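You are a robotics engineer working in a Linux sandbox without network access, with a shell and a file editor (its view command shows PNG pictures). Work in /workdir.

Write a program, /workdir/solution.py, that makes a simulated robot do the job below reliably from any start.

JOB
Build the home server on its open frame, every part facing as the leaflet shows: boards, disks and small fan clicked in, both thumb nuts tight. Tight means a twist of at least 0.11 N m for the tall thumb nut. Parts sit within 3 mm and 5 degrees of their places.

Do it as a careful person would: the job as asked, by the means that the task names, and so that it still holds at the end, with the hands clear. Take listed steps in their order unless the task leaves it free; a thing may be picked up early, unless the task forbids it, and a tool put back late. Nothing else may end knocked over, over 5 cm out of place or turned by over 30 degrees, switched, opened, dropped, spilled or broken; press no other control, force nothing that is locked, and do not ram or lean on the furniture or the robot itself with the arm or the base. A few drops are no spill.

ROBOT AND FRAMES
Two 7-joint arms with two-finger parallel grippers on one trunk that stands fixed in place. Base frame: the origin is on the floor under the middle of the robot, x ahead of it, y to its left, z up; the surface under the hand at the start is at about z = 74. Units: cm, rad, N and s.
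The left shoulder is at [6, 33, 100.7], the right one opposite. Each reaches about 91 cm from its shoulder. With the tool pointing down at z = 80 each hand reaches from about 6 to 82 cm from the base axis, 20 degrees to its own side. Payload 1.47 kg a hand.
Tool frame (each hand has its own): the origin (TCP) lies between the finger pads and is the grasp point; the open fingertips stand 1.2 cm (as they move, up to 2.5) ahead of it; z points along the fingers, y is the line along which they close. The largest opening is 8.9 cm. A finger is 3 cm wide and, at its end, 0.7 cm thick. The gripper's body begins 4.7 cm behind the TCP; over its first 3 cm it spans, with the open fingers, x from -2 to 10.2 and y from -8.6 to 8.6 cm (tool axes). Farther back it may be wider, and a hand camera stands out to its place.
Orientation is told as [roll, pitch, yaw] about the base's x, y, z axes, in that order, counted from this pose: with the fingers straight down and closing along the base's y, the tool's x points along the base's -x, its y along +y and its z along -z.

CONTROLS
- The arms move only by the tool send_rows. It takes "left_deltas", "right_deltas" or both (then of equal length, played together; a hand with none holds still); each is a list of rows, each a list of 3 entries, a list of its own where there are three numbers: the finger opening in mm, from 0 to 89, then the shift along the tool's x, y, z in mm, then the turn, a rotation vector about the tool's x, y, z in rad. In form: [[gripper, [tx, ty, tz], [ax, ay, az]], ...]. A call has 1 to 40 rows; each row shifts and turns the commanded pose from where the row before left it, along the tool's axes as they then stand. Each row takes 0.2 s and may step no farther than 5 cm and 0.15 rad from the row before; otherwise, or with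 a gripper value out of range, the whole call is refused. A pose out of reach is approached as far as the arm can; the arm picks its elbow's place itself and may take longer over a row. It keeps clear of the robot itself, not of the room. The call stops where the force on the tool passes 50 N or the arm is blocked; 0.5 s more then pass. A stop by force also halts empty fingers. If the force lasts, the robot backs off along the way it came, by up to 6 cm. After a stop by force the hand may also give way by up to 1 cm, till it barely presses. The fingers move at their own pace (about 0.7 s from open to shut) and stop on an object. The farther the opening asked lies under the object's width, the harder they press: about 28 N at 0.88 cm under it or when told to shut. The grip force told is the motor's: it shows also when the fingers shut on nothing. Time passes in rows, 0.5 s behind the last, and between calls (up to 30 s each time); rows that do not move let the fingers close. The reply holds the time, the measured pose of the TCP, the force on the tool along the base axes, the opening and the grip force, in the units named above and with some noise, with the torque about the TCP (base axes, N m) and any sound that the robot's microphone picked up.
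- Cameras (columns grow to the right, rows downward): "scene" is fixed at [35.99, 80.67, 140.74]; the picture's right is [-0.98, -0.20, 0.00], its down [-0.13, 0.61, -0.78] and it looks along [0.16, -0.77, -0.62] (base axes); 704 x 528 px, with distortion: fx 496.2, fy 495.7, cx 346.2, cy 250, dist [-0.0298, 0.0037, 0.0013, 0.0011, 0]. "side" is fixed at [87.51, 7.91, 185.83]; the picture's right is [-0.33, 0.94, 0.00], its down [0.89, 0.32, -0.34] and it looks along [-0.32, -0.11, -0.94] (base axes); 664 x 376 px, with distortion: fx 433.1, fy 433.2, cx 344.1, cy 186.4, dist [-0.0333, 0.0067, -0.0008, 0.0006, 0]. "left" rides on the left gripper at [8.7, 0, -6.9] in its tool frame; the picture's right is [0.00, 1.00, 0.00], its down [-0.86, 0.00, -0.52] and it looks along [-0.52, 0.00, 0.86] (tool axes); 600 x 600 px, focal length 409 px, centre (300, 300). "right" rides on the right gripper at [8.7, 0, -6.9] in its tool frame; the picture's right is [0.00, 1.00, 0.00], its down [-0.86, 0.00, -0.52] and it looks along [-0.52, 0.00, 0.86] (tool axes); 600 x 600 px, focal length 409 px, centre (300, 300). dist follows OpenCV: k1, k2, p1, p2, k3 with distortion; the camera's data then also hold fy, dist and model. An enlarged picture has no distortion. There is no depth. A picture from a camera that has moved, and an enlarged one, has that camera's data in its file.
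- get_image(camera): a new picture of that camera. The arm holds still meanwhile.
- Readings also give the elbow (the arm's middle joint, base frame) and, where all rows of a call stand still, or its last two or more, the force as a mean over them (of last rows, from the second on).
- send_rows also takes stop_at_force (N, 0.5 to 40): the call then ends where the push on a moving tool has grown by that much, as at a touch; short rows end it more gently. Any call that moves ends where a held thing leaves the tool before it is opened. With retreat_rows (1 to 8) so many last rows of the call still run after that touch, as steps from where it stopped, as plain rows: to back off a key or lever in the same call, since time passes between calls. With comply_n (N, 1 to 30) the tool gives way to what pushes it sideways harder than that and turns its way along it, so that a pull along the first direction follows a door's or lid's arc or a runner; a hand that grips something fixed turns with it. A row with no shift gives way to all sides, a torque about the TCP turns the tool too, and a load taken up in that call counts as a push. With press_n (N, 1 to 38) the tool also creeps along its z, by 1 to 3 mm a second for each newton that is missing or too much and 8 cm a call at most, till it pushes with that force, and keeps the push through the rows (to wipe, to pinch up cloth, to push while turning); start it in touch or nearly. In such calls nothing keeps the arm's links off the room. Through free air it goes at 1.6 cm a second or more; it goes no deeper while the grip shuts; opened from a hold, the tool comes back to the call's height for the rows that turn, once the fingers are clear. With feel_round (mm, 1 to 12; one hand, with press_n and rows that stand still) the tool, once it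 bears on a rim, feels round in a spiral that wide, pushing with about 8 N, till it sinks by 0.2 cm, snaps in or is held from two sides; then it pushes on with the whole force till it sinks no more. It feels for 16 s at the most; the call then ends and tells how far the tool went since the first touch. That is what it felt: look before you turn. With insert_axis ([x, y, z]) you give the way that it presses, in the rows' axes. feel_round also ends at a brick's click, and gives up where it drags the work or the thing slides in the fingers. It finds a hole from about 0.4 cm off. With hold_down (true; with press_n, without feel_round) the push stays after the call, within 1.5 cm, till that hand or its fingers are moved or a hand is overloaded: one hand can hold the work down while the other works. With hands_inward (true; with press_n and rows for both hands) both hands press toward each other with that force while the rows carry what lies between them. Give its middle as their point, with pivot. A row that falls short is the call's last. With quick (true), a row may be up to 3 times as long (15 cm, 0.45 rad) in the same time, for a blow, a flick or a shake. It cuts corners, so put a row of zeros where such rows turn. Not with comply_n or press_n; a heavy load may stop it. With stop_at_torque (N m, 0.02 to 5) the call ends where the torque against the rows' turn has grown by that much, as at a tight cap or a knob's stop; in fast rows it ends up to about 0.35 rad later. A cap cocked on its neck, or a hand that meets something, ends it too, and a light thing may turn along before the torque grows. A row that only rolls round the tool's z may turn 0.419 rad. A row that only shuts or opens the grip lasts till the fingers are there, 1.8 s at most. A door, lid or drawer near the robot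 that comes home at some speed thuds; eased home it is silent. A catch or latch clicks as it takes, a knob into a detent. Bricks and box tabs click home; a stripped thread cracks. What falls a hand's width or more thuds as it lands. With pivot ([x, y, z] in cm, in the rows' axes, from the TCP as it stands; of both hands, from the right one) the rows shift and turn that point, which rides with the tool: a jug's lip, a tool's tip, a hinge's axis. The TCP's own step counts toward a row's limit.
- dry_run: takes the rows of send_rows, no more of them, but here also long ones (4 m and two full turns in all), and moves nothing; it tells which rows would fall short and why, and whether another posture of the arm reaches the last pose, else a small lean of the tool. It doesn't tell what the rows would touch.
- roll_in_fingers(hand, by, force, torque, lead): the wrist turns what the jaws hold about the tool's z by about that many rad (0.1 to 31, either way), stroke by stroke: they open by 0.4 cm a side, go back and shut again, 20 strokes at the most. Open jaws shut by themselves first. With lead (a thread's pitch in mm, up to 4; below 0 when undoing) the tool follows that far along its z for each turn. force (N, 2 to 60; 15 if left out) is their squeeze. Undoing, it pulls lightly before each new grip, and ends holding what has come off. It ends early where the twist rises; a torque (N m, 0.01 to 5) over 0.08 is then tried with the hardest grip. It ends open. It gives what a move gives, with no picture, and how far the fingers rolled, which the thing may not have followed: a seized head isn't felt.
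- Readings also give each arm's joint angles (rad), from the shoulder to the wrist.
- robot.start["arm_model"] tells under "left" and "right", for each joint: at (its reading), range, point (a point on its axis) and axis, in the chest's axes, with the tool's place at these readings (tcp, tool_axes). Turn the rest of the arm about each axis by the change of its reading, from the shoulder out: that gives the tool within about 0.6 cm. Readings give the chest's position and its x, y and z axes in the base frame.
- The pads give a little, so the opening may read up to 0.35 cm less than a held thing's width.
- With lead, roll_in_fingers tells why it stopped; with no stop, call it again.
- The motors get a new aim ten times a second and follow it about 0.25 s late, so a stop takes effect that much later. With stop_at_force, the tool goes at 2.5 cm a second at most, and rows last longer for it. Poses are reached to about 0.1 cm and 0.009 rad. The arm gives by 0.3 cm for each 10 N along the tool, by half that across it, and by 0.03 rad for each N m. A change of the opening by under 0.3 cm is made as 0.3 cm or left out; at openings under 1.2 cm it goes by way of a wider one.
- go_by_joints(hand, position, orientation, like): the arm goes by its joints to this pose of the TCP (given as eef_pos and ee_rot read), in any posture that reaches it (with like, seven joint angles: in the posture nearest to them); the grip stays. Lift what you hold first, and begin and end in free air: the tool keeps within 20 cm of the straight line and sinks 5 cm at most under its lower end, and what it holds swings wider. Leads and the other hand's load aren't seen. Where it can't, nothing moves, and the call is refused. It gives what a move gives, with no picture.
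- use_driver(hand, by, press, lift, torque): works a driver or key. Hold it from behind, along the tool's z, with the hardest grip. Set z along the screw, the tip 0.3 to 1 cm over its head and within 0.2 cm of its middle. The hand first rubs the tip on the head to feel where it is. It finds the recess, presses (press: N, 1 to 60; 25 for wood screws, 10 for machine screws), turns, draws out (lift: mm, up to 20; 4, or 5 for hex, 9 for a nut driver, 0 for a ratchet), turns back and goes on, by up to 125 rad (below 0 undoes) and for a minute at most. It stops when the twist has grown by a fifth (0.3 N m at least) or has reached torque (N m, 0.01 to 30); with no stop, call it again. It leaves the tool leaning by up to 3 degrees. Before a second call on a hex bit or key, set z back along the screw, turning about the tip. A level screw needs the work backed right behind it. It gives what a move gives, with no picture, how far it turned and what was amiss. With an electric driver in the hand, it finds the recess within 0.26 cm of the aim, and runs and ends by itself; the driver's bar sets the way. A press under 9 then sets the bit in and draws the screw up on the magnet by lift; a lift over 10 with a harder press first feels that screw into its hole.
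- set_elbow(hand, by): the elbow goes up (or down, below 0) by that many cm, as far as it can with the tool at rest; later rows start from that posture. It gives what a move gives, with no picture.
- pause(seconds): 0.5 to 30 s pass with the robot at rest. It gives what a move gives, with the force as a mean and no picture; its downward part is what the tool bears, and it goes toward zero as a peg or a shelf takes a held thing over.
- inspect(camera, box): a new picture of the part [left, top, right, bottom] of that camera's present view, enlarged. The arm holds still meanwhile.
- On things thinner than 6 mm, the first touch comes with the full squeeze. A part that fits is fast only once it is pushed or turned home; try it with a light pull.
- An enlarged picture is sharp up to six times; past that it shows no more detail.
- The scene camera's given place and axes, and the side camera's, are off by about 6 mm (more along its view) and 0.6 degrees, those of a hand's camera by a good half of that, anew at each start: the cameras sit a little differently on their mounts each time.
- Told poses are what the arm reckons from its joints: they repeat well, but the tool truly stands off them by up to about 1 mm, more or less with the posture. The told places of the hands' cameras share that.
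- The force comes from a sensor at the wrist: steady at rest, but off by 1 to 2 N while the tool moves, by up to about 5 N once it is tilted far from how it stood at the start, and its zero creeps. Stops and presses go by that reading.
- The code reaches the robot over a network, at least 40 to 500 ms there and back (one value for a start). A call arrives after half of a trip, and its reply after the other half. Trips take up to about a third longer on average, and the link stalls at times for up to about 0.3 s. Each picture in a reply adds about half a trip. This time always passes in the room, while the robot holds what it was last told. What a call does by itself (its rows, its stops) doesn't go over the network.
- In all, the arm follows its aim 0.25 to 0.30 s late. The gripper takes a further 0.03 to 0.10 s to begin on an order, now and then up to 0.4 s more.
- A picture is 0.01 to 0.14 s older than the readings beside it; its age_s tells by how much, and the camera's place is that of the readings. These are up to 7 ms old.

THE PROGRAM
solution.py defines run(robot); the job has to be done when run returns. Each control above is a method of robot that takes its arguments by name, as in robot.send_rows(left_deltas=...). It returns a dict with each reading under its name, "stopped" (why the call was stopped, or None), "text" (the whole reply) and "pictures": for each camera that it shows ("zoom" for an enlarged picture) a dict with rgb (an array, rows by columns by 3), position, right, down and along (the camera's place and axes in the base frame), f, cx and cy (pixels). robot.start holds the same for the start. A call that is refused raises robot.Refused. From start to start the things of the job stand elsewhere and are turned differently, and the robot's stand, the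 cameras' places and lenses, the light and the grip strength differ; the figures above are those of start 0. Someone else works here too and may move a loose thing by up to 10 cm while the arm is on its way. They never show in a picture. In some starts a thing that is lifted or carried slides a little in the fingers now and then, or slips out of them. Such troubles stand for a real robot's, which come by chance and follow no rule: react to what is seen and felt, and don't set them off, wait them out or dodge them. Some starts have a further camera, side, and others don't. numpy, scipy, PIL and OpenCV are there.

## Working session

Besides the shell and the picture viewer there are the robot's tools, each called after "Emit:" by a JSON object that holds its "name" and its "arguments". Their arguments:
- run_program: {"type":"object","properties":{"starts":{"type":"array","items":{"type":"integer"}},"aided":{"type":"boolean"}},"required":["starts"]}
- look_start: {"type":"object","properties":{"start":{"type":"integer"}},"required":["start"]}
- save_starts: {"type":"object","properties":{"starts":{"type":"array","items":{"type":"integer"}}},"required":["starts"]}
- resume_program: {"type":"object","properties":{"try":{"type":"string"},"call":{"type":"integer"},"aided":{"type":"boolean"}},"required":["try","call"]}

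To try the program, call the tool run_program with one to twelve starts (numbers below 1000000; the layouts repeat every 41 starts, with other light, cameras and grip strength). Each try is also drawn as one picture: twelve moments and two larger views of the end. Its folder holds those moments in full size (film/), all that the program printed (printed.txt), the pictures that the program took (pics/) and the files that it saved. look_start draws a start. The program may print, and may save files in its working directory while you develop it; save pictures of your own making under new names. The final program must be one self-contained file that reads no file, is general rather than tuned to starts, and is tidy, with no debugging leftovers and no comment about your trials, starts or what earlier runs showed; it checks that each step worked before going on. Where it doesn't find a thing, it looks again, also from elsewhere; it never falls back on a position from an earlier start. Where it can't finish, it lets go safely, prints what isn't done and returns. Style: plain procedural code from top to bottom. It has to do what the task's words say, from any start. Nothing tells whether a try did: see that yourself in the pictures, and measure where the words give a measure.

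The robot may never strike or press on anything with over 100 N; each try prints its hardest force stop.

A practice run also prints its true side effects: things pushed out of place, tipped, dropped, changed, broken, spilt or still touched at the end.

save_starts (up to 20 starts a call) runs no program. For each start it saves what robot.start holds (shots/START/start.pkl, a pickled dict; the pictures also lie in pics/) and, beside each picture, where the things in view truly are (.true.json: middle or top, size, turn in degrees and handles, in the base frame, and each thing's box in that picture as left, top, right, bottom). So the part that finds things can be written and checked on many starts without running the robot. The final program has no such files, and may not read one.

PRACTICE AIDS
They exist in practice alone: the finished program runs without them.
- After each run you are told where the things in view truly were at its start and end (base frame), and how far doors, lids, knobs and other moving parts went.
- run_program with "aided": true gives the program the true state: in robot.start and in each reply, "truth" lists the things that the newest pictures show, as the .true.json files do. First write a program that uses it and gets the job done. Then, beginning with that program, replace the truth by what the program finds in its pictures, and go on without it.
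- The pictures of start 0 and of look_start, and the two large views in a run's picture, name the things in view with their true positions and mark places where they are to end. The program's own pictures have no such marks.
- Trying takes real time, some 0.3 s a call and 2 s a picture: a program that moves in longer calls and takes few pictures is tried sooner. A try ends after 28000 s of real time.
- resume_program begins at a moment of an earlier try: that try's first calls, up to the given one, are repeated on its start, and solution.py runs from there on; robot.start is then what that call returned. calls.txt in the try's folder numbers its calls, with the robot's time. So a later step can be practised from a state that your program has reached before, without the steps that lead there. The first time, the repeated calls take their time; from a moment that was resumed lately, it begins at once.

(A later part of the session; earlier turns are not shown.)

```bash
cd /workdir && cat src/85_handling.py src/87_fitting.py
```

```text
# ---------------------------------------------------------------- picking up and putting down

HELD_FAST, SLID = [0.15, 0.05, 0.03, 0.005, 0.008, 0.008], [0.5, 0.05, 0.6, 0.01, 0.15, 0.01]
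AT_REST = {False: [0.7, 0.7, 0.01, 0.006, 0.006, 0.12], True: [0.7, 0.7, 0.1, 0.015, 0.015, 0.12]}
SEEN = 0.45


def level_nut(item):
    """Turns a lying nut about its own axis till its y points up, as its grips are laid out that way."""
    if item['kind'] == 'nut' and abs(item['T'][2, 2]) < 0.7:
        item['T'] = item['T'] @ turn(0, 0, -np.arctan2(item['T'][2, 0], item['T'][2, 1]))


def look_closely(job, hand, item, spread):
    """Fits a thing anew from where the hand is."""
    view, before = picture(job, hand, corners_of(item), 2.5), item['T']
    tries = []
    for x, y in [(0, 0), (0.7, 0), (-0.7, 0), (0, 0.7), (0, -0.7)]:
        put_at(item, shift(x, y, 0) @ before)
        tries.append((fit(item, [view], job['things'], spread) - 0.1 * bool(tries), item['T']))
        if tries[-1][0] > 0.7:
            break
    share, T = max(tries, key=lambda each: each[0])
    put_at(item, T) #D
    note('see', item['kind'], round(share, 2), item['seen'], len(tries), told_pose(item), 'moved', told_change(before, item['T'])) #D
    snap(job, 'see ' + item['kind'], view, [item]) #D
    put_at(item, T if share >= SEEN else before)
    if share < SEEN:
        raise Trouble('the %s is not where it was' % item['kind'])


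def look_in_hand(job, hand, view, *side_views):
    """Finds how the held part sits in the fingers, where it may have slid."""
    item, here = job[hand]['held'], tool(job, hand)
    before, others = item['T'], without(job['things'], item)
    fit(item, [view], others, HELD_FAST, here, (0.4, 0.2, 0.12, 0.1))
    note('in hand', item['kind'], item['seen'], told_change(inverse(here) @ before, inverse(here) @ item['T']), opening_of(job, hand)) #D
    tries = [(fit(copy_at(item, item['T']), [view, *side_views], others, np.divide(HELD_FAST, 3), here, (0.1,)) + 0.06, item['T'])]
    for drop in (0, 0.8, 1.6) if side_views else (0,):
        slid = copy_at(item, backed(here, -drop) @ inverse(here) @ before)
        share = fit(slid, [view, *side_views], others, SLID, here, (1.2, 0.8, 0.4, 0.2, 0.12, 0.1))
        note('   two', round(tries[0][0] - .06, 2), round(share, 2), slid['seen'], told_change(inverse(here) @ item['T'], inverse(here) @ slid['T'])) if not drop or share > tries[0][0] else 0 #D
        if share > SEEN and np.abs(corners_of(slid) - corners_of(item)).max() > 0.15:
            tries.append((share, slid['T']))
    item['T'] = max(tries, key=lambda each: each[0])[1]
    if item['T'] is not tries[0][1]: note('  SLID', told_change(inverse(here) @ before, inverse(here) @ item['T'])) #D
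    job[hand]['in hand'] = inverse(here) @ item['T']


def trim(job, hand, goal):
    """Takes out what a move has left between the tool and its goal."""
    for _ in range(2):
        distance, angle = difference(tool(job, hand), goal)
        if distance + 6 * angle > 0.09:
            move(job, hand, goal, step=0.5, stop_at_force=8)


def take_hold(job, hand, item, grip, *approach):
    """Brings the open fingers round a part and shuts them, which centres it between the pads."""
    goal, held = item['T'] @ grip['T'], as_held(grip)
    if not move(job, hand, *approach, goal, step=0.4, stop_at_force=6)['stopped']:
        trim(job, hand, goal)
    elif difference(tool(job, hand), goal)[0] < 0.35:
        move(job, hand, raised(tool(job, hand), 0.06))
        put_at(item, raised(item['T'], tool(job, hand)[2, 3] - goal[2, 3]))
    else:
        shun(job, hand, goal, 'the fingers touched something on their way to the %s' % item['kind'])
    width = set_fingers(job, hand, max(held['width'] - 1.5, 0))
    note('grip', item['kind'], grip['width'], width) #D
    if not 0.9 * held['width'] - 0.3 < width < grip['width'] + 0.3:
        shun(job, hand, goal, 'the fingers did not shut properly on the %s' % item['kind'])
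    error = inverse(tool(job, hand)) @ item['T'] @ grip['T']
    in_hand = shift(error[0, 3], 0, error[2, 3]) @ turn(0, rotation_vector(error)[1], 0) @ inverse(held['T'])
    job[hand].update({'held': item, 'in hand': in_hand, 'width': min(width, held['width'] + 0.1)})


def grasp(job, hand, item, grip):
    """Comes down over a resting thing, looks at it and takes hold of it."""
    if not among(item, job['things']):
        raise Trouble('the %s is not to be seen' % item['kind'])
    travel(job, hand, hover_over(item['T'] @ grip['T']))
    look_closely(job, hand, item, AT_REST[item['uneven']])
    level_nut(item)
    item['taken from'] = item['T']
    set_fingers(job, hand, loose(grip['width']))
    take_hold(job, hand, item, grip, backed(item['T'] @ grip['T'], 3.5))


def pick_up(job, hand, item, grip):
    grasp(job, hand, item, grip)
    if as_held(grip) is grip:
        view = picture(job, hand, corners_of(item))
        look_in_hand(job, hand, view)
        snap(job, 'hold ' + item['kind'], view, [item]) #D
    else:
        toward = -tool(job, hand)[:3, 2] * [1, 1, 0]
        move(job, hand, pose(8.0 * toward) @ tool(job, hand), step=0.4, stop_at_force=15)
        note('tipped', opening_of(job, hand), force_on(job, hand)) #D
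    here = tool(job, hand)
    play(job, hand, steps_between(here, raised(here, 2.5), 0.4) + steps_between(raised(here, 2.5), raised(here, 7.0), 1.2))


def bring(job, hand, T):
    """Carries the held part to this pose in free air."""
    travel(job, hand, T @ inverse(job[hand]['in hand']))


def open_up(job, hand):
    job[hand]['held'] = None
    set_fingers(job, hand, loose(job[hand]['width'] + 0.1))


def withdraw(job, hand):
    """Draws the hand back to where it can look at what it has left."""
    here = tool(job, hand)
    play(job, hand, steps_between(here, backed(here, 3.0), 0.6) + steps_between(backed(here, 3.0), hover_over(here), 1.5))


def put_down(job, hand, T):
    item = job[hand]['held']
    bring(job, hand, raised(T, 3.0))
    look_in_hand(job, hand, picture(job, hand, corners_of(item)))
    goal = T @ inverse(job[hand]['in hand'])
    if not move(job, hand, raised(goal, 2.5), raised(goal, 0.6), step=0.5, stop_at_force=5)['stopped']:
        move(job, hand, raised(goal, -1.0), step=0.1, stop_at_force=3)
    note('down', item['kind'], told_change(T, item['T']), force_on(job, hand)) #D
    open_up(job, hand)
    withdraw(job, hand)
    item.update(T=raised(item['T'], T[2, 3] - item['T'][2, 3]), uneven=False)


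def hand_over(job, giver, T, grip):
    """The other hand takes the held part in mid-air, with this grip."""
    item, taker = job[giver]['held'], other_hand(giver)
    bring(job, giver, T)
    look_in_hand(job, giver, picture(job, giver, corners_of(item)))
    go(job, taker, item['T'] @ grip['T'] @ shift(0, 0, -12))
    set_fingers(job, taker, loose(grip['width']))
    for back in (8, 4.5):
        move(job, taker, item['T'] @ grip['T'] @ shift(0, 0, -back), step=0.5, stop_at_force=5)
        look_closely(job, taker, item, [0.3, 0.3, 0.3, 0.03, 0.03, 0.03])
        job[giver]['in hand'] = inverse(tool(job, giver)) @ item['T']
    take_hold(job, taker, item, grip, item['T'] @ grip['T'] @ shift(0, 0, -3.5))
    open_up(job, giver)
    move(job, giver, tool(job, giver) @ shift(0, 0, -10), step=1.0)


def free_hands(job):
    """Draws both hands out of where they are, and puts down what they hold."""
    for hand in sorted(HANDS, key=lambda each: bool(job[each]['held'])):
        item = job[hand]['held']
        if not item and opening_of(job, hand) > job[hand]['asked'] + 0.2:
            set_fingers(job, hand, loose(opening_of(job, hand)))
        if room_for(job, hand, [tool(job, hand)], obstacles(job, hand))[0] < 2.0:
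            withdraw(job, hand)
        if item:
            places = [item['taken from']] + spots(job, item, [UPRIGHT] + RESTS.get(item['kind'], ALL_SIDES[1:]))
            grip = dict(T=inverse(job[hand]['in hand']), width=job[hand]['width'])
            legs = carries(job, item, {hand: ([grip], np.zeros(1))}, places, 3.0 * (np.arange(len(places)) > 0))[1]
            put_down(job, hand, legs[0][2] if legs else places[0])


# ---------------------------------------------------------------- fitting a part in

NUT_TORQUE = 0.16
UPRIGHT_REACH = 70.0
HARDEST_PUSH, SAG = 42.0, 0.42


def look_at_server(job, view, seat):
    frame = job['frame']
    before = frame['T']
    share = fit(frame, [view], job['things'], [0.3, 0.3, 1e-4, 1e-5, 1e-5, 0.02], before @ seat, (0.6, 0.3, 0.15, 0.1))
    note('server', round(share, 2), frame['seen'], told_change(before @ seat, frame['T'] @ seat)) #D
    if share < SEEN:
        put_at(frame, before)
        if frame['seen'] >= 30:
            raise Trouble('the frame is not where it was')


def side_view(job, hand):
    """The parked hand's picture of what this hand holds, set right by the server that shows in it."""
    frame = job['frame']
    view, twin = picture(job, other_hand(hand), corners_of(job[hand]['held']), 7.0), copy_at(frame, frame['T'])
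    share = fit(twin, [view], without(job['things'], *group_of(frame)), [0.3] * 3 + [1e-5] * 3, reaches=(0.6, 0.3, 0.15, 0.1))
    note('side', round(share, 2), twin['seen'], told_change(frame['T'], twin['T'])) #D
    if share > SEEN:
        view['T'] = frame['T'] @ inverse(twin['T']) @ view['T']
    return view


def check_facing(item, view):
    """A part with a yellow mark must not show it in another of the places where it could be."""
    form, eye = item['shape'], view['T'][:3, 3]

    def yellowness(T, spot):
        column, row = np.clip(project(view, apply(T, spot))[0], 3, PICTURE_SIZE - 4).astype(int)
        patch = view['log'][row - 3:row + 4, column - 3:column + 4].mean((0, 1))
        return opponent(patch)[1] * (unit(eye - apply(T, spot)) @ T[:3, 2] > 0.2)

    for spot in ((form['low'] + form['high']) / 2)[form['material'] == MATERIALS.index('yellow')]:
        note('facing', round(yellowness(item['T'], spot), 2), np.round([yellowness(T, spot) for T in look_alikes(item, item['T'])], 2)) #D
        if max(yellowness(T, spot) for T in look_alikes(item, item['T'])) > max(yellowness(item['T'], spot), 0) + 0.45:
            raise Trouble('the %s faces the wrong way' % item['kind'])


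def look_at_seat(job, hand, seat):
    """Finds the server and the held part in the same picture."""
    item = job[hand]['held']
    view = picture(job, hand, np.vstack([corners_of(item), apply(job['frame']['T'] @ seat, corners(item['shape']))]), 4.0)
    look_at_server(job, view, seat)
    side = side_view(job, hand)
    look_in_hand(job, hand, view, side)
    check_facing(item, view)
    STATE['calls'] -= 1; snap(job, 'seat ' + item['kind'], view, [item] + group_of(job['frame'])); STATE['calls'] += 1 #D
    snap(job, 'side ' + item['kind'], side, [item] + group_of(job['frame'])) #D


def press(job, hand, force, **options):
    """Pushes straight down with this force."""
    here = tool(job, hand)
    return play(job, hand, [here] * 4, press_n=force, insert_axis=list(-here[2, :3]), **options)


def lower_in(job, hand, step, seat):
    """Lines the held part up over its seat and lowers it into it, feeling for the way in if it meets a rim."""
    item, frame, slide = job[hand]['held'], job['frame'], step['slide']

    def over(height):
        return raised(frame['T'] @ seat, height) @ inverse(job[hand]['in hand'])

    def height():
        return (middle_of(item) - apply(frame['T'] @ seat, item['shape']['middle']))[2]

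    def told(name): note(name, told_change(np.eye(4), inverse(frame['T'] @ seat) @ item['T']), force_on(job, hand), job['clicks']) #D
    bring(job, hand, raised(frame['T'] @ seat, slide + 3.0))
    for _ in range(3):
        look_at_seat(job, hand, seat)
        move(job, hand, over(slide + 2.0), over(slide + 0.5), step=0.5, stop_at_force=6)
        look_at_seat(job, hand, seat)
        trim(job, hand, over(slide + 0.5))
        move(job, hand, over(-0.6), step=0.12, stop_at_force=5)
        told('touch') #D
        if height() > max(step['rim'], slide - 0.3) or item['kind'] == 'processor' and height() > step['rim']:
            press(job, hand, 8, feel_round=4)
            told('felt') #D
        for _ in range(0 if item['kind'] == 'nut' else 4):
            before = height()
            press(job, hand, 10, comply_n=2)
            told('pushed') #D
            if before - height() < 0.1 or job['clicks']:
                break
        if height() < step['rim'] + 0.08 or job['clicks']:
            return
        move(job, hand, raised(tool(job, hand), slide + 1.0), over(slide + 3.0), step=0.5, stop_at_force=20)
    raise Trouble('the %s does not go into its place' % item['kind'])


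def pressing_poses(point, closings):
    """Tool poses in which the shut fingers bear on a point from above, as they close along one of these lines."""
    poses = []
    for closing, way, lean in itertools.product(closings, [1, -1], np.radians([0, -15, 15, -30, 30, -45, 45])):
        edge = np.sign(lean) * FINGER_HALF * np.cos(lean) * (1 - abs(lean) / 0.78) * np.cross(way * closing, -UP)
        poses.append(shift(*edge) @ tool_at_tip(point, way * closing, -UP, lean, 0))
    return np.array(poses)


def bear_down(job, hand):
    """Pushes down, harder step by step, till a click is heard. Under load the arm sags away from its shoulder,
    so it aims as much toward it, and each step takes out the drift and the side force that are left."""
    start, zero, sent = tool(job, hand)[:3, 3], force_on(job, hand), np.zeros(3)
    way = SAG * unit((job[hand]['model']['points'][0] - start) * [1, 1, 0]) - UP
    for _ in range(16):
        here, felt = tool(job, hand), force_on(job, hand) - zero
        if job['clicks'] or felt[2] > HARDEST_PUSH or start[2] - here[2, 3] > 0.7:
            break
        aside = (0.7 * (start - here[:3, 3]) + 0.02 * felt) * [1, 1, 0]
        step = way * np.clip(0.025 * (HARDEST_PUSH + 4 - felt[2]), 0.15, 0.45) + aside
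        if play(job, hand, [pose(step / 2) @ here] + [pose(step) @ here] * 3)['stopped']:
            return
        sent += step
        note('pressed', tool(job, hand)[:3, 3] - start, force_on(job, hand), job['clicks']) #D
    move(job, hand, pose(-sent) @ tool(job, hand), step=0.6)


def click_in(job, hand, item, point):
    """Presses a part with the shut fingers till it is heard to click."""
    poses = pressing_poses(apply(item['T'], point), item['T'][:3, [1] if item['kind'] == 'board' else [0, 1]].T)
    costs = pose_costs(job, hand, raised(poses, 0.1), np.zeros(len(poses)), job['things'])
    if not np.isfinite(costs.min()):
        raise Trouble('the %s cannot be pressed' % item['kind'])
    goal = poses[np.argmin(costs + [0.3 * difference(T, tool(job, hand))[1] for T in poses])]
    set_fingers(job, hand, 0)
    go(job, hand, raised(goal, 2.5))
    move(job, hand, raised(goal, 0.9), step=0.5, stop_at_force=5)
    trim(job, hand, raised(goal, 0.9))
    move(job, hand, raised(goal, -0.5), step=0.15, stop_at_force=4)
    note('tip', told_change(goal, tool(job, hand)), force_on(job, hand), goal[:3, 2]) #D
    if not -0.4 < (tool(job, hand) - goal)[2, 3] < 0.55:
        raise Trouble('the %s does not sit as it should' % item['kind'])
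    bear_down(job, hand)
    withdraw(job, hand)
    if not job['clicks']:
        raise Trouble('the %s did not click' % item['kind'])


def screw_down(job, hand):
    """Turns the held nut till it is tight."""
    job[hand]['held'] = None
    for _ in range(3):
        reply = take_in(job, job['robot'].roll_in_fingers(hand=hand, by=25, force=20, torque=NUT_TORQUE, lead=1.0))
        job[hand]['asked'] = opening_of(job, hand)
        note('rolled', reply.get('fingers rolled'), reply['stopped']) #D
        if reply['stopped']:
            break
    if 'torque' not in str(reply['stopped']):
        raise Trouble('the nut did not come tight')


def check_seat(job, hand, item, step):
    """Looks whether a part that was let go sits in its seat."""
    view = picture(job, hand, corners_of(item), 4.0)
    look_at_server(job, view, step['seat'])
    item['T'] = nearest_goal(job, item, step)
    before = item['T'] #D
    share = fit(item, [view], job['things'], [0.05, 0.05, 0.2, 0.02, 0.02, 0.02], reaches=(0.4, 0.2, 0.1))
    note('SEATED', item['kind'], round(share, 2), item['seen'], told_change(before, item['T'])) #D
    snap(job, 'in ' + item['kind'], view, [item]) #D
    if item['seen'] >= 12 and (share < SEEN or not is_seated(job, item, step)):
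        raise Trouble('the %s does not sit as it should' % item['kind'])


def slides(job, item):
    """The best few shifts by which a part may slide to where it can be gripped, with their costs."""
    others, (front, right, left) = without(job['things'], item), job['table']
    snug, found = min(clearance(item['shape'], raised(item['T'], 0.2), others)[0], 0) - 0.15, []
    for heading, length in itertools.product(np.radians(range(0, 360, 15)), (1.5, 3, 5, 8, 12)):
        step = length * np.array([np.cos(heading), np.sin(heading), 0])
        end = middle_of(item) + step
        path = [pose(share * step + 0.2 * UP) @ item['T'] for share in np.linspace(0, 1, 7)]
        if end[0] > front + 4 and right + 4 < end[1] < left - 4:
            found.append((step, 0.3 * length + 40 * max(snug - clearance(item['shape'], path, others).min(), 0)
                          + max(np.linalg.norm(toward_shoulder(job, end)) - UPRIGHT_REACH, 0) + np.random.uniform(0, 2)))
    steps, costs = zip(*sorted(found, key=lambda each: each[1])[:50])
    ends = [pose(step) @ item['T'] for step in steps]
    grips = [grip for grip in job['grips'][item['kind']] if comes_down(grip, item['T'][2, :3]) and grip['cost'] < 3]
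    gripping = np.hstack([cost_table(job, hand, item, ends, grips, 0.75) for hand in HANDS]).min(1, initial=12)
    return sorted(zip(steps, costs + gripping), key=lambda each: each[1])[:12]


def way_to_drag(job, item):
    """The hand, the pose of its shut fingers on top of a part, and the shift that best frees the part."""
    middle, others, ways = middle_of(item), without(job['things'], item), []
    top = middle + UP * (20 - cast(middle + 20 * UP, -UP[None], [item])[0][0])
    poses = pressing_poses(top, [apply(turn(0, 0, angle), [1, 0, 0]) for angle in np.radians(range(0, 180, 30))])
    for hand, (step, cost) in itertools.product(HANDS, slides(job, item)):
        costs = sum(pose_costs(job, hand, pose(share * step + 0.1 * UP) @ poses, np.zeros(len(poses)), others)
                    for share in (0, 0.5, 1))
        ways.append((cost + costs.min() / 3, [(hand, poses[costs.argmin()], step)]))
    return cheapest(*ways)[1]


def drag_free(job, item):
    """Sets the shut fingers lightly on a part that cannot be gripped, and slides it to where there is more room."""
    for hand, goal, step in way_to_drag(job, item):
        note('DRAG', hand, goal[:3, 3], step, goal[:3, 2]) #D
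        before = middle_of(item)
        travel(job, hand, hover_over(goal))
        look_closely(job, hand, item, AT_REST[item['uneven']])
        goal = pose(middle_of(item) - before) @ goal
        set_fingers(job, hand, 0)
        move(job, hand, raised(goal, 3.0), raised(goal, -0.5), step=0.2, stop_at_force=3)
        here = tool(job, hand)
        play(job, hand, [here] * 3 + steps_between(here, pose(step) @ here, 0.4), press_n=5, comply_n=9,
             insert_axis=list(-here[2, :3]))
        note('dragged', told_change(here, tool(job, hand)), force_on(job, hand)) #D
        put_at(item, pose((tool(job, hand) - here)[:3, 3] * [1, 1, 0]) @ item['T'])
        withdraw(job, hand)


def pull_frame(job, point):
    """Slides the frame a little toward the nearer arm, if that cannot reach straight down at this point."""
    frame, toward = job['frame'], toward_shoulder(job, point)
    if np.linalg.norm(toward) < UPRIGHT_REACH:
        return
    pull = unit(toward) * min(np.linalg.norm(toward) - UPRIGHT_REACH + 1.0, 4.3)
    legs = cheapest(*[(cost + abs(np.cross(frame['T'][:3, :3] @ grip['T'][:3, 3], unit(pull))[2]), [(hand, grip)])
                      for hand, takes in ways_to_take(job, frame).items() for grip, cost in zip(*takes)])[1]
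    for hand, grip in legs:
        note('PULL', hand, pull, grip['T'][:3, 3], grip['T'][:3, 2], grip['width']) #D
        grasp(job, hand, frame, grip)
        job[hand]['held'] = None
        move(job, hand, pose(pull) @ tool(job, hand), step=0.2, stop_at_force=25)
        note('pulled', force_on(job, hand)) #D
        put_at(frame, pose(pull) @ frame['T'])
        open_up(job, hand)
        withdraw(job, hand)
        look_again(job)
```

```bash
cd /workdir && cat src/90_run.py; cat dev/build.py dev/x2.py dev/x3.py dev/spy.py; cat dev/f1.py
```

```text
# ---------------------------------------------------------------- the job

ATTEMPTS = 8


def part_in_the_way(job, item):
    """A loose part that keeps the hands from this one and can be put aside, with the leg that does it."""
    parts = [each for each in without(job['loose'], item) if each['kind'] in GRIP_PLACES and among(each, job['things'])]
    for other in sorted(parts, key=lambda each: np.linalg.norm(middle_of(each) - middle_of(item)))[:4]:
        if way_aside(dict(job, things=without(job['things'], other)), item)[1]:
            level_nut(other)
            for leg in way_aside(job, other)[1]:
                return other, leg
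    return None, None


def make_room(job, item):
    """For a part that cannot be gripped, puts aside what is in the way or else slides the part out."""
    other, leg = part_in_the_way(job, item)
    if not other:
        drag_free(job, item)
        raise Trouble('there was no way to take hold of the %s' % item['kind'])
    hand, grip, T = leg
    pick_up(job, hand, other, grip)
    put_down(job, hand, T)


def fetch(job, item, step):
    """Gets a part into a hand that can fit it in. Returns that hand and the part's pose on the frame."""
    for leg in range(6):
        level_nut(item)
        goals = goals_of(job, step)
        legs = plan(job, item, goals, REGRIP * (1 + leg))
        if not legs:
            make_room(job, item)
            continue
        (hand, grip, T), *further = legs
        pick_up(job, hand, item, grip)
        for taker, grip, goal in further:
            hand_over(job, hand, T, grip)
            hand, T = taker, goal
        if among(T, goals):
            return hand, inverse(job['frame']['T']) @ T
        put_down(job, hand, T)
        if np.abs(T[2, :3]).max() < 0.99:
            look_again(job, item)
    raise Trouble('the %s cannot be brought to its place' % item['kind'])


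def fit_nut(job, item, step):
    """A nut that stands on its stud already is not lifted off again."""
    pull_frame(job, goals_of(job, step)[0][:3, 3])
    legs = plan(job, item, goals_of(job, step), np.inf) if is_seated(job, item, step, 0.7) else []
    if legs and fit_for_seat(item, legs[0][1]):
        hand, grip, _ = legs[0]
        grasp(job, hand, item, grip)
    else:
        hand, seat = fetch(job, item, step)
        lower_in(job, hand, step, seat)
    screw_down(job, hand)
    withdraw(job, hand)
    check_seat(job, hand, item, step)


def fit_part(job, item, step):
    hand, seat = fetch(job, item, step)
    lower_in(job, hand, step, seat)
    open_up(job, hand)
    withdraw(job, hand)
    item['T'] = job['frame']['T'] @ seat
    if not step['point']:
        check_seat(job, hand, item, step)
    elif not job['clicks']:
        click_in(job, hand, item, step['point'])


def mount(job, step):
    """Does one step of the leaflet. After a mishap it frees the hands, finds all things anew and begins again."""
    kind, job['clicks'] = step['kind'], 0
    for hand in HANDS:
        job[hand]['shunned'] = []
    item = max((each for each in job['loose'] if each['kind'] == kind), key=lambda each: among(each, job['things']))
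    item['seat'] = step['seat']
    for attempt in range(ATTEMPTS):
        try:
            if attempt:
                free_hands(job)
                if step['point'] and job['clicks']:
                    break
                look_again(job, item, 0.4 * (attempt - 1) * (-1) ** attempt)
            if not among(item, job['things']):
                raise Trouble('the %s is not to be seen' % kind)
            if kind == 'nut':
                fit_nut(job, item, step)
            elif step['point'] or not is_seated(job, item, step):
                fit_part(job, item, step)
            break
        except (Trouble, job['robot'].Refused) as trouble:
            print('Mishap: %s.' % trouble)
            note('TROUBLE', kind, trouble) #D
    else:
        raise Trouble('the %s could not be fitted' % kind)
    item['T'] = nearest_goal(job, item, step)
    job['frame']['mounted'].append(item)
    job['loose'], job['things'] = without(job['loose'], item), without(job['things'], item) + [item]


def run(robot):
    job, steps = begin(robot), leaflet_steps()
    try:
        take_stock(job)
        while steps:
            mount(job, steps[0])
            steps.pop(0)
    except (Trouble, robot.Refused) as trouble:
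        print('Stopped, as %s.' % trouble)
    try:
        free_hands(job)
        for hand in HANDS:
            park(job, hand)
    except (Trouble, robot.Refused) as trouble:
        print('The hands are not clear, as %s.' % trouble)
    print('Not done: %s.' % ', '.join(step['kind'] for step in steps) if steps else 'The server is built.')
#!/usr/bin/env python3
# usage: build.py [tail files | checkpoint.pkl ...]  -> /workdir/solution.py ; no arguments: the final program
import glob,sys,base64,zlib
s=''.join(open(f).read() for f in sorted(glob.glob('/workdir/src/*.py')))
if len(sys.argv)==1: s=''.join(l for l in s.splitlines(True) if not l.rstrip().endswith('#D'))
else: s+='\n\n'+open('/workdir/dev/spy.py').read()
for f in sys.argv[1:]:
    if f.endswith('.pkl'): s+='\nSAVED=%r\n'%base64.b64encode(zlib.compress(open(f,'rb').read()))
    elif f!='dev': s+='\n\n'+open(f).read()
open('/workdir/solution.py','w').write(s); compile(s,'solution.py','exec'); print(len(s.splitlines()),'lines')
def run(robot):
    job=resume(robot)
    try:
        if job is None:
            job=begin(Spy(robot)); job['steps']=leaflet_steps(); take_stock(job)
        while job['steps']:
            checkpoint(job); mount(job,job['steps'][0]); job['steps'].pop(0)
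    except Trouble as e: print('Stopped',e); note('STOPPED',e)
    free_hands(job)
    for h in HANDS: park(job,h)
    print('left:',[s['kind'] for s in job['steps']])
# practice harness: lets parts fall on purpose to exercise the recovery
ATTEMPTS=4
DROP=dict(when=None,skip=0)
_pick_up,_swing,_look_at_seat,_look_again,_keep_views,_hear=pick_up,swing,look_at_seat,look_again,keep_views,hear
TRUTH={}
def hear(job,reply):
    for t in reply.get('truth') or []:
        if isinstance(t,dict): TRUTH[(t['name'],tuple(np.round(t['centre'])))]=t
    return _hear(job,reply)
def look_again(job,*a):
    TRUTH.clear(); return _look_again(job,*a)
def keep_views(job,views,suspect):
    job['truth']=list(TRUTH.values()); _keep_views(job,views,suspect)
    if suspect:
        word={'board':'motherboard','small fan':'orange','large fan':'case fan'}.get(suspect['kind'],suspect['kind'])
        note('   TRUE',*[(t['centre'],t['yaw'],t['tilt']) for t in TRUTH.values() if word in t['name']])
def drop(job,hand):
    note('DROP',DROP['when'],job[hand]['held']['kind'],middle_of(job[hand]['held'])); DROP['when']=None
    job['robot'].send_rows(**{hand+'_deltas':[[min(10*job[hand]['width']+15,89),[0,0,0],[0,0,0]]]*3})
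    play(job,hand,[tool(job,hand)]*4)
def pick_up(job,hand,item,grip):
    _pick_up(job,hand,item,grip); DROP['skip']-=1
    if DROP['when']=='lift' and DROP['skip']<0: drop(job,hand)
def swing(job,hand,goal,like):
    if DROP['when']=='swing' and DROP['skip']<0 and job[hand]['held']:
        q=joints_of(job,hand); q=q+DROP['share']*(like-q)
        _swing(job,hand,forward(job[hand]['model'],q[None])[0][0],q); drop(job,hand)
    return _swing(job,hand,goal,like)
def look_at_seat(job,hand,seat):
    if DROP['when']: drop(job,hand)
    _look_at_seat(job,hand,seat)
NEEDS={'board':('processor','memory','cooler','nut','small fan','card'),'processor':('cooler','nut','small fan'),'cooler':('nut','small fan')}
def run(robot):
    job=resume(robot); failed=[]
    if job is None:
        job=begin(Spy(robot)); job['steps']=leaflet_steps(); take_stock(job)
        rng=np.random.default_rng(int(abs(job['frame']['T'][0,3])*1e4))
        for k in rng.choice(14,6,replace=False):
            job['steps'][k]['drop']=dict(when=rng.choice(['lift','swing','seat'],p=[.4,.5,.1]),share=rng.uniform(.3,1),skip=int(job['steps'][k]['kind'] in('nut','card') and rng.random()<.5))
    while job['steps']:
        checkpoint(job); step=job['steps'].pop(0); DROP.update(step.get('drop',dict(when=None)))
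        try:
            mount(job,step)
            if 'drop' in step: note('RECOVERED',step['kind'])
        except Trouble as e:
            note('FAILED',step['kind']); failed.append(step['kind'])
            try: free_hands(job)
            except Trouble as e: note('TROUBLE',e)
            job['loose']=without(job['loose'],max((each for each in job['loose'] if each['kind']==step['kind']),key=lambda each: among(each,job['things'])))
            job['steps']=[s for s in job['steps'] if s['kind'] not in NEEDS.get(step['kind'],())]
    for h in HANDS: park(job,h)
    print('failed:',failed)
import pickle,base64,zlib,time
np.set_printoptions(precision=2,suppress=True,linewidth=250)
STATE=dict(calls=0,t=0,snaps=0)
def note(*a):
    with open('log.txt','a') as f: print('%d %.0f'%(STATE['calls'],STATE['t']),*a,file=f)
def told_pose(item):
    T=item['T']; return '%s yaw %.1f tilt %.1f'%(middle_of(item),np.degrees(np.arctan2(T[1,0],T[0,0])),np.degrees(np.arccos(np.clip(T[2,2],-1,1))))
def told_change(A,B):
    return '(%.2f %.2f %.2f | %.1f %.1f %.1f)'%(*(B[:3,3]-A[:3,3]),*np.degrees(rotation_vector(B@inverse(A))))
def snap(job,name,view,items):
    im=view['rgb'].copy()
    for it in items:
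        L=outline(view,it,job['things'])
        if len(L['points'])<1: continue
        o,s=find_edges(view,L,0.1)
        ok=(s*(np.abs(o)<2*(0.6/L['scale']+0.008)[:,None]+0.02)).max(1)>0.12
        for p,k in zip(L['pixels'],ok): cv2.circle(im,(int((p[0]-.5)*16),int((p[1]-.5)*16)),18,(0,255,0) if k else (255,0,255),-1,cv2.LINE_AA,4)
    cv2.imwrite('s%03d_%s.jpg'%(STATE['calls'],name.replace(' ','_')),im[...,::-1])
    keep=lambda t:dict(kind=t['kind'],T=t['T'])
    pickle.dump(dict(view=dict({k:view[k] for k in('T','f','centre','hand')},png=cv2.imencode('.png',view['rgb'])[1]),tools={h:(tool(job,h),opening_of(job,h)) for h in HANDS},items=[keep(t) for t in items],things=[keep(t) for t in job['things']]),open('v%03d.pkl'%STATE['calls'],'wb'))
def keep_views(job,views,suspect):
    keep=lambda t:dict(kind=t['kind'],T=t['T'])
    V=[dict({k:v[k] for k in('T','f','centre','hand')},png=cv2.imencode('.png',v['rgb'])[1],hands=v['hands']) for v in views]
    pickle.dump(dict(views=V,job={k:v for k,v in job.items() if k not in('robot','grips','now')},suspect=suspect),open('w%03d.pkl'%STATE['calls'],'wb'))
class Spy:
    def __init__(s,r): s.r=r; s.start=r.start; s.Refused=r.Refused
    def __getattr__(s,name):
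        def call(**k):
            STATE['calls']+=1
            try: rep=getattr(s.r,name)(**k)
            except s.Refused as e: note('REFUSED',name,e); STATE['calls']-=1; raise
            STATE['t']=rep.get('time',STATE['t'])
            extra=[l for l in rep['text'].split('\n') if not l.startswith(('time','left_','right_','chest'))]
            h=k.get('hand') or k.get('camera') or ('left' if 'left_deltas' in k else 'right')
            with open('calls.log','a') as f: print(STATE['calls'],STATE['t'],name,h,{a:(len(b) if a.endswith('deltas') else np.round(b,2).tolist() if not isinstance(b,str) else b) for a,b in k.items() if a not in('hand','camera','like')},*[rep.get(h+x) for x in('_eef_pos','_wrist_force','_moment','_gripper_width')],rep.get('stopped'),'|',' / '.join(extra),file=f)
            return rep
        return call
def checkpoint(job):
    pickle.dump(dict({k:v for k,v in job.items() if k not in('robot','grips')},now={k:v for k,v in job['now'].items() if k not in('pictures','truth')},STATE=STATE),open('c%03d.pkl'%STATE['calls'],'wb')); note('CHECKPOINT')
SAVED=None
def resume(robot):
    if SAVED is None: return None
    job=pickle.loads(zlib.decompress(base64.b64decode(SAVED))); STATE.update(job.pop('STATE'))
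    job.update(robot=Spy(robot),grips={kind: grips_on(kind) for kind in GRIP_PLACES})
    for it in job['things']+job['loose']:
        if it['kind'] in SHAPES: it['shape']=SHAPES[it['kind']]
    return job
# runs the built dev program on the stand-in, with perception stubbed.  usage: f1.py start[:kind:REST]
import os; os.makedirs('/tmp/f%d'%os.getpid(),exist_ok=True); os.chdir('/tmp/f%d'%os.getpid())
import sys; sys.path.insert(0,'/workdir/dev')
from p1 import offline_job,Fake,np
G={}; exec(compile(open('/workdir/solution.py').read(),'solution.py','exec'),G)
for a in sys.argv[1:]:
    n,*lying=a.split(':'); n=int(n)
    oj,fr=offline_job(n)
    if lying:
        it=[w for w in oj['loose'] if w['kind']==lying[0]][0]; it['T']=G['shift'](62,45,0)@G['resting'](lying[0],G[lying[1]])
    class F(Fake):
        def send_rows(s,**k):
            job=G['JOB']
            if k.get('stop_at_force') in(5,4) and len(k.get('left_deltas',k.get('right_deltas')))>7:
                for h in('left','right'):
                    if h+'_deltas' in k and abs(np.linalg.norm(k[h+'_deltas'][0][1])-1.3)<.25: k[h+'_deltas']=k[h+'_deltas'][:-4]
            r=Fake.send_rows(s,**k)
            for h in('left','right'):
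                if job[h]['held']: s.r[h+'_gripper_width']=r[h+'_gripper_width']=job[h]['width']
                elif G.get('W') and G['W'][0]==h: s.r[h+'_gripper_width']=r[h+'_gripper_width']=max(r[h+'_gripper_width'],G['W'][1])
            if len(k)==1 and len(list(k.values())[0])==4 and list(k.values())[0][0][0]==0: r['text']='heard: snap'
            return r
    def stock(job): job.update({k:oj[k] for k in('things','bare','table','bounds','loose','frame')}); G['JOB']=job
    def fit(item,*a,**k): item['seen']=99; return 1.0
    th=G.setdefault('th',G['take_hold'])
    def hold(job,hand,item,grip,*ap):
        G['W']=(hand,G['as_held'](grip)['width']); th(job,hand,item,grip,*ap); G['W']=None
    G.update(take_stock=stock,fit=fit,take_hold=hold,snap=lambda *a:0,find_things=lambda *a:0,keep_views=lambda *a:0)
    G['run'](F(n)); os.system('grep -E "TROUBLE|PULL" log.txt; tail -1 log.txt; rm log.txt')
```

```bash
cd /workdir && python3 dev/build.py dev/x2.py && cat dev/p1.py && timeout 560 python3 dev/f1.py 0 2>&1 | tail -20
```

```text
2125 lines
from lib import *
from fake import Fake
def offline_job(s):
    job=begin(Fake(s)); W=true_things(s)
    fr=job['frame']=[w for w in W if w['kind']=='frame'][0]
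    x0=min(middle_of(w)[0] for w in W)
    set_bounds(job,max(x0-5,fr['T'][0,3]-26),-70,75); rows,cols=table_area(job)
    job['bare']=(rows[:,None]>job['table'][0])&(np.abs(cols)<55)[None]
    for w in W:
        if w['kind']=='board': w['T'][2,3]=max(w['T'][2,3],74)
        if w['kind']=='card' and w['T'][2,2]<.5: w['T'][2,3]=74.72
    job['things']=W; job['loose']=[w for w in W if w is not fr]; return job,fr
def route_of(job,item,step):
    out=''
    for leg in range(5):
        level_nut(item); goals=goals_of(job,step)
        try: legs=plan(job,item,goals,REGRIP*(1+leg))
        except Trouble: return out+':FAIL'
        out+=':'
        for hand,grip,T in legs:
            l1=np.degrees(np.arccos(-(item['T']@grip['T'])[2,2]*.99999)); l2=np.degrees(np.arccos(-(T@as_held(grip)['T'])[2,2]*.99999))
            out+=f"{hand[0].upper()}{'t' if grip.get('then') else ''}"+(f"{l1:.0f}/{l2:.0f}" if max(l1,l2)>3 else '')
            item['T']=T
        if among(T,goals): return out
    return out+':LONG'
if __name__=='__main__':
  for s in map(int,sys.argv[1:]):
    job,fr=offline_job(s); out=f'{s:2d}'; t0=time.time()
    for step in leaflet_steps():
        item=[w for w in job['loose'] if w['kind']==step['kind']][0]; job['loose']=without(job['loose'],item)
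        out+=' '+step['kind'][:3]
        if step['kind']=='nut':
            p=goals_of(job,step)[0][:3,3]; out+='[%.1f]'%np.linalg.norm((job[nearer_hand(job,p)]['model']['points'][0]-p)[:2])
        out+=route_of(job,item,step); item['T']=goals_of(job,step)[0]
    print(out,round(time.time()-t0),flush=True)
419 529 SEATED large fan 1.0 99 (0.00 0.00 0.00 | 0.0 0.0 -0.0)
left: []
```

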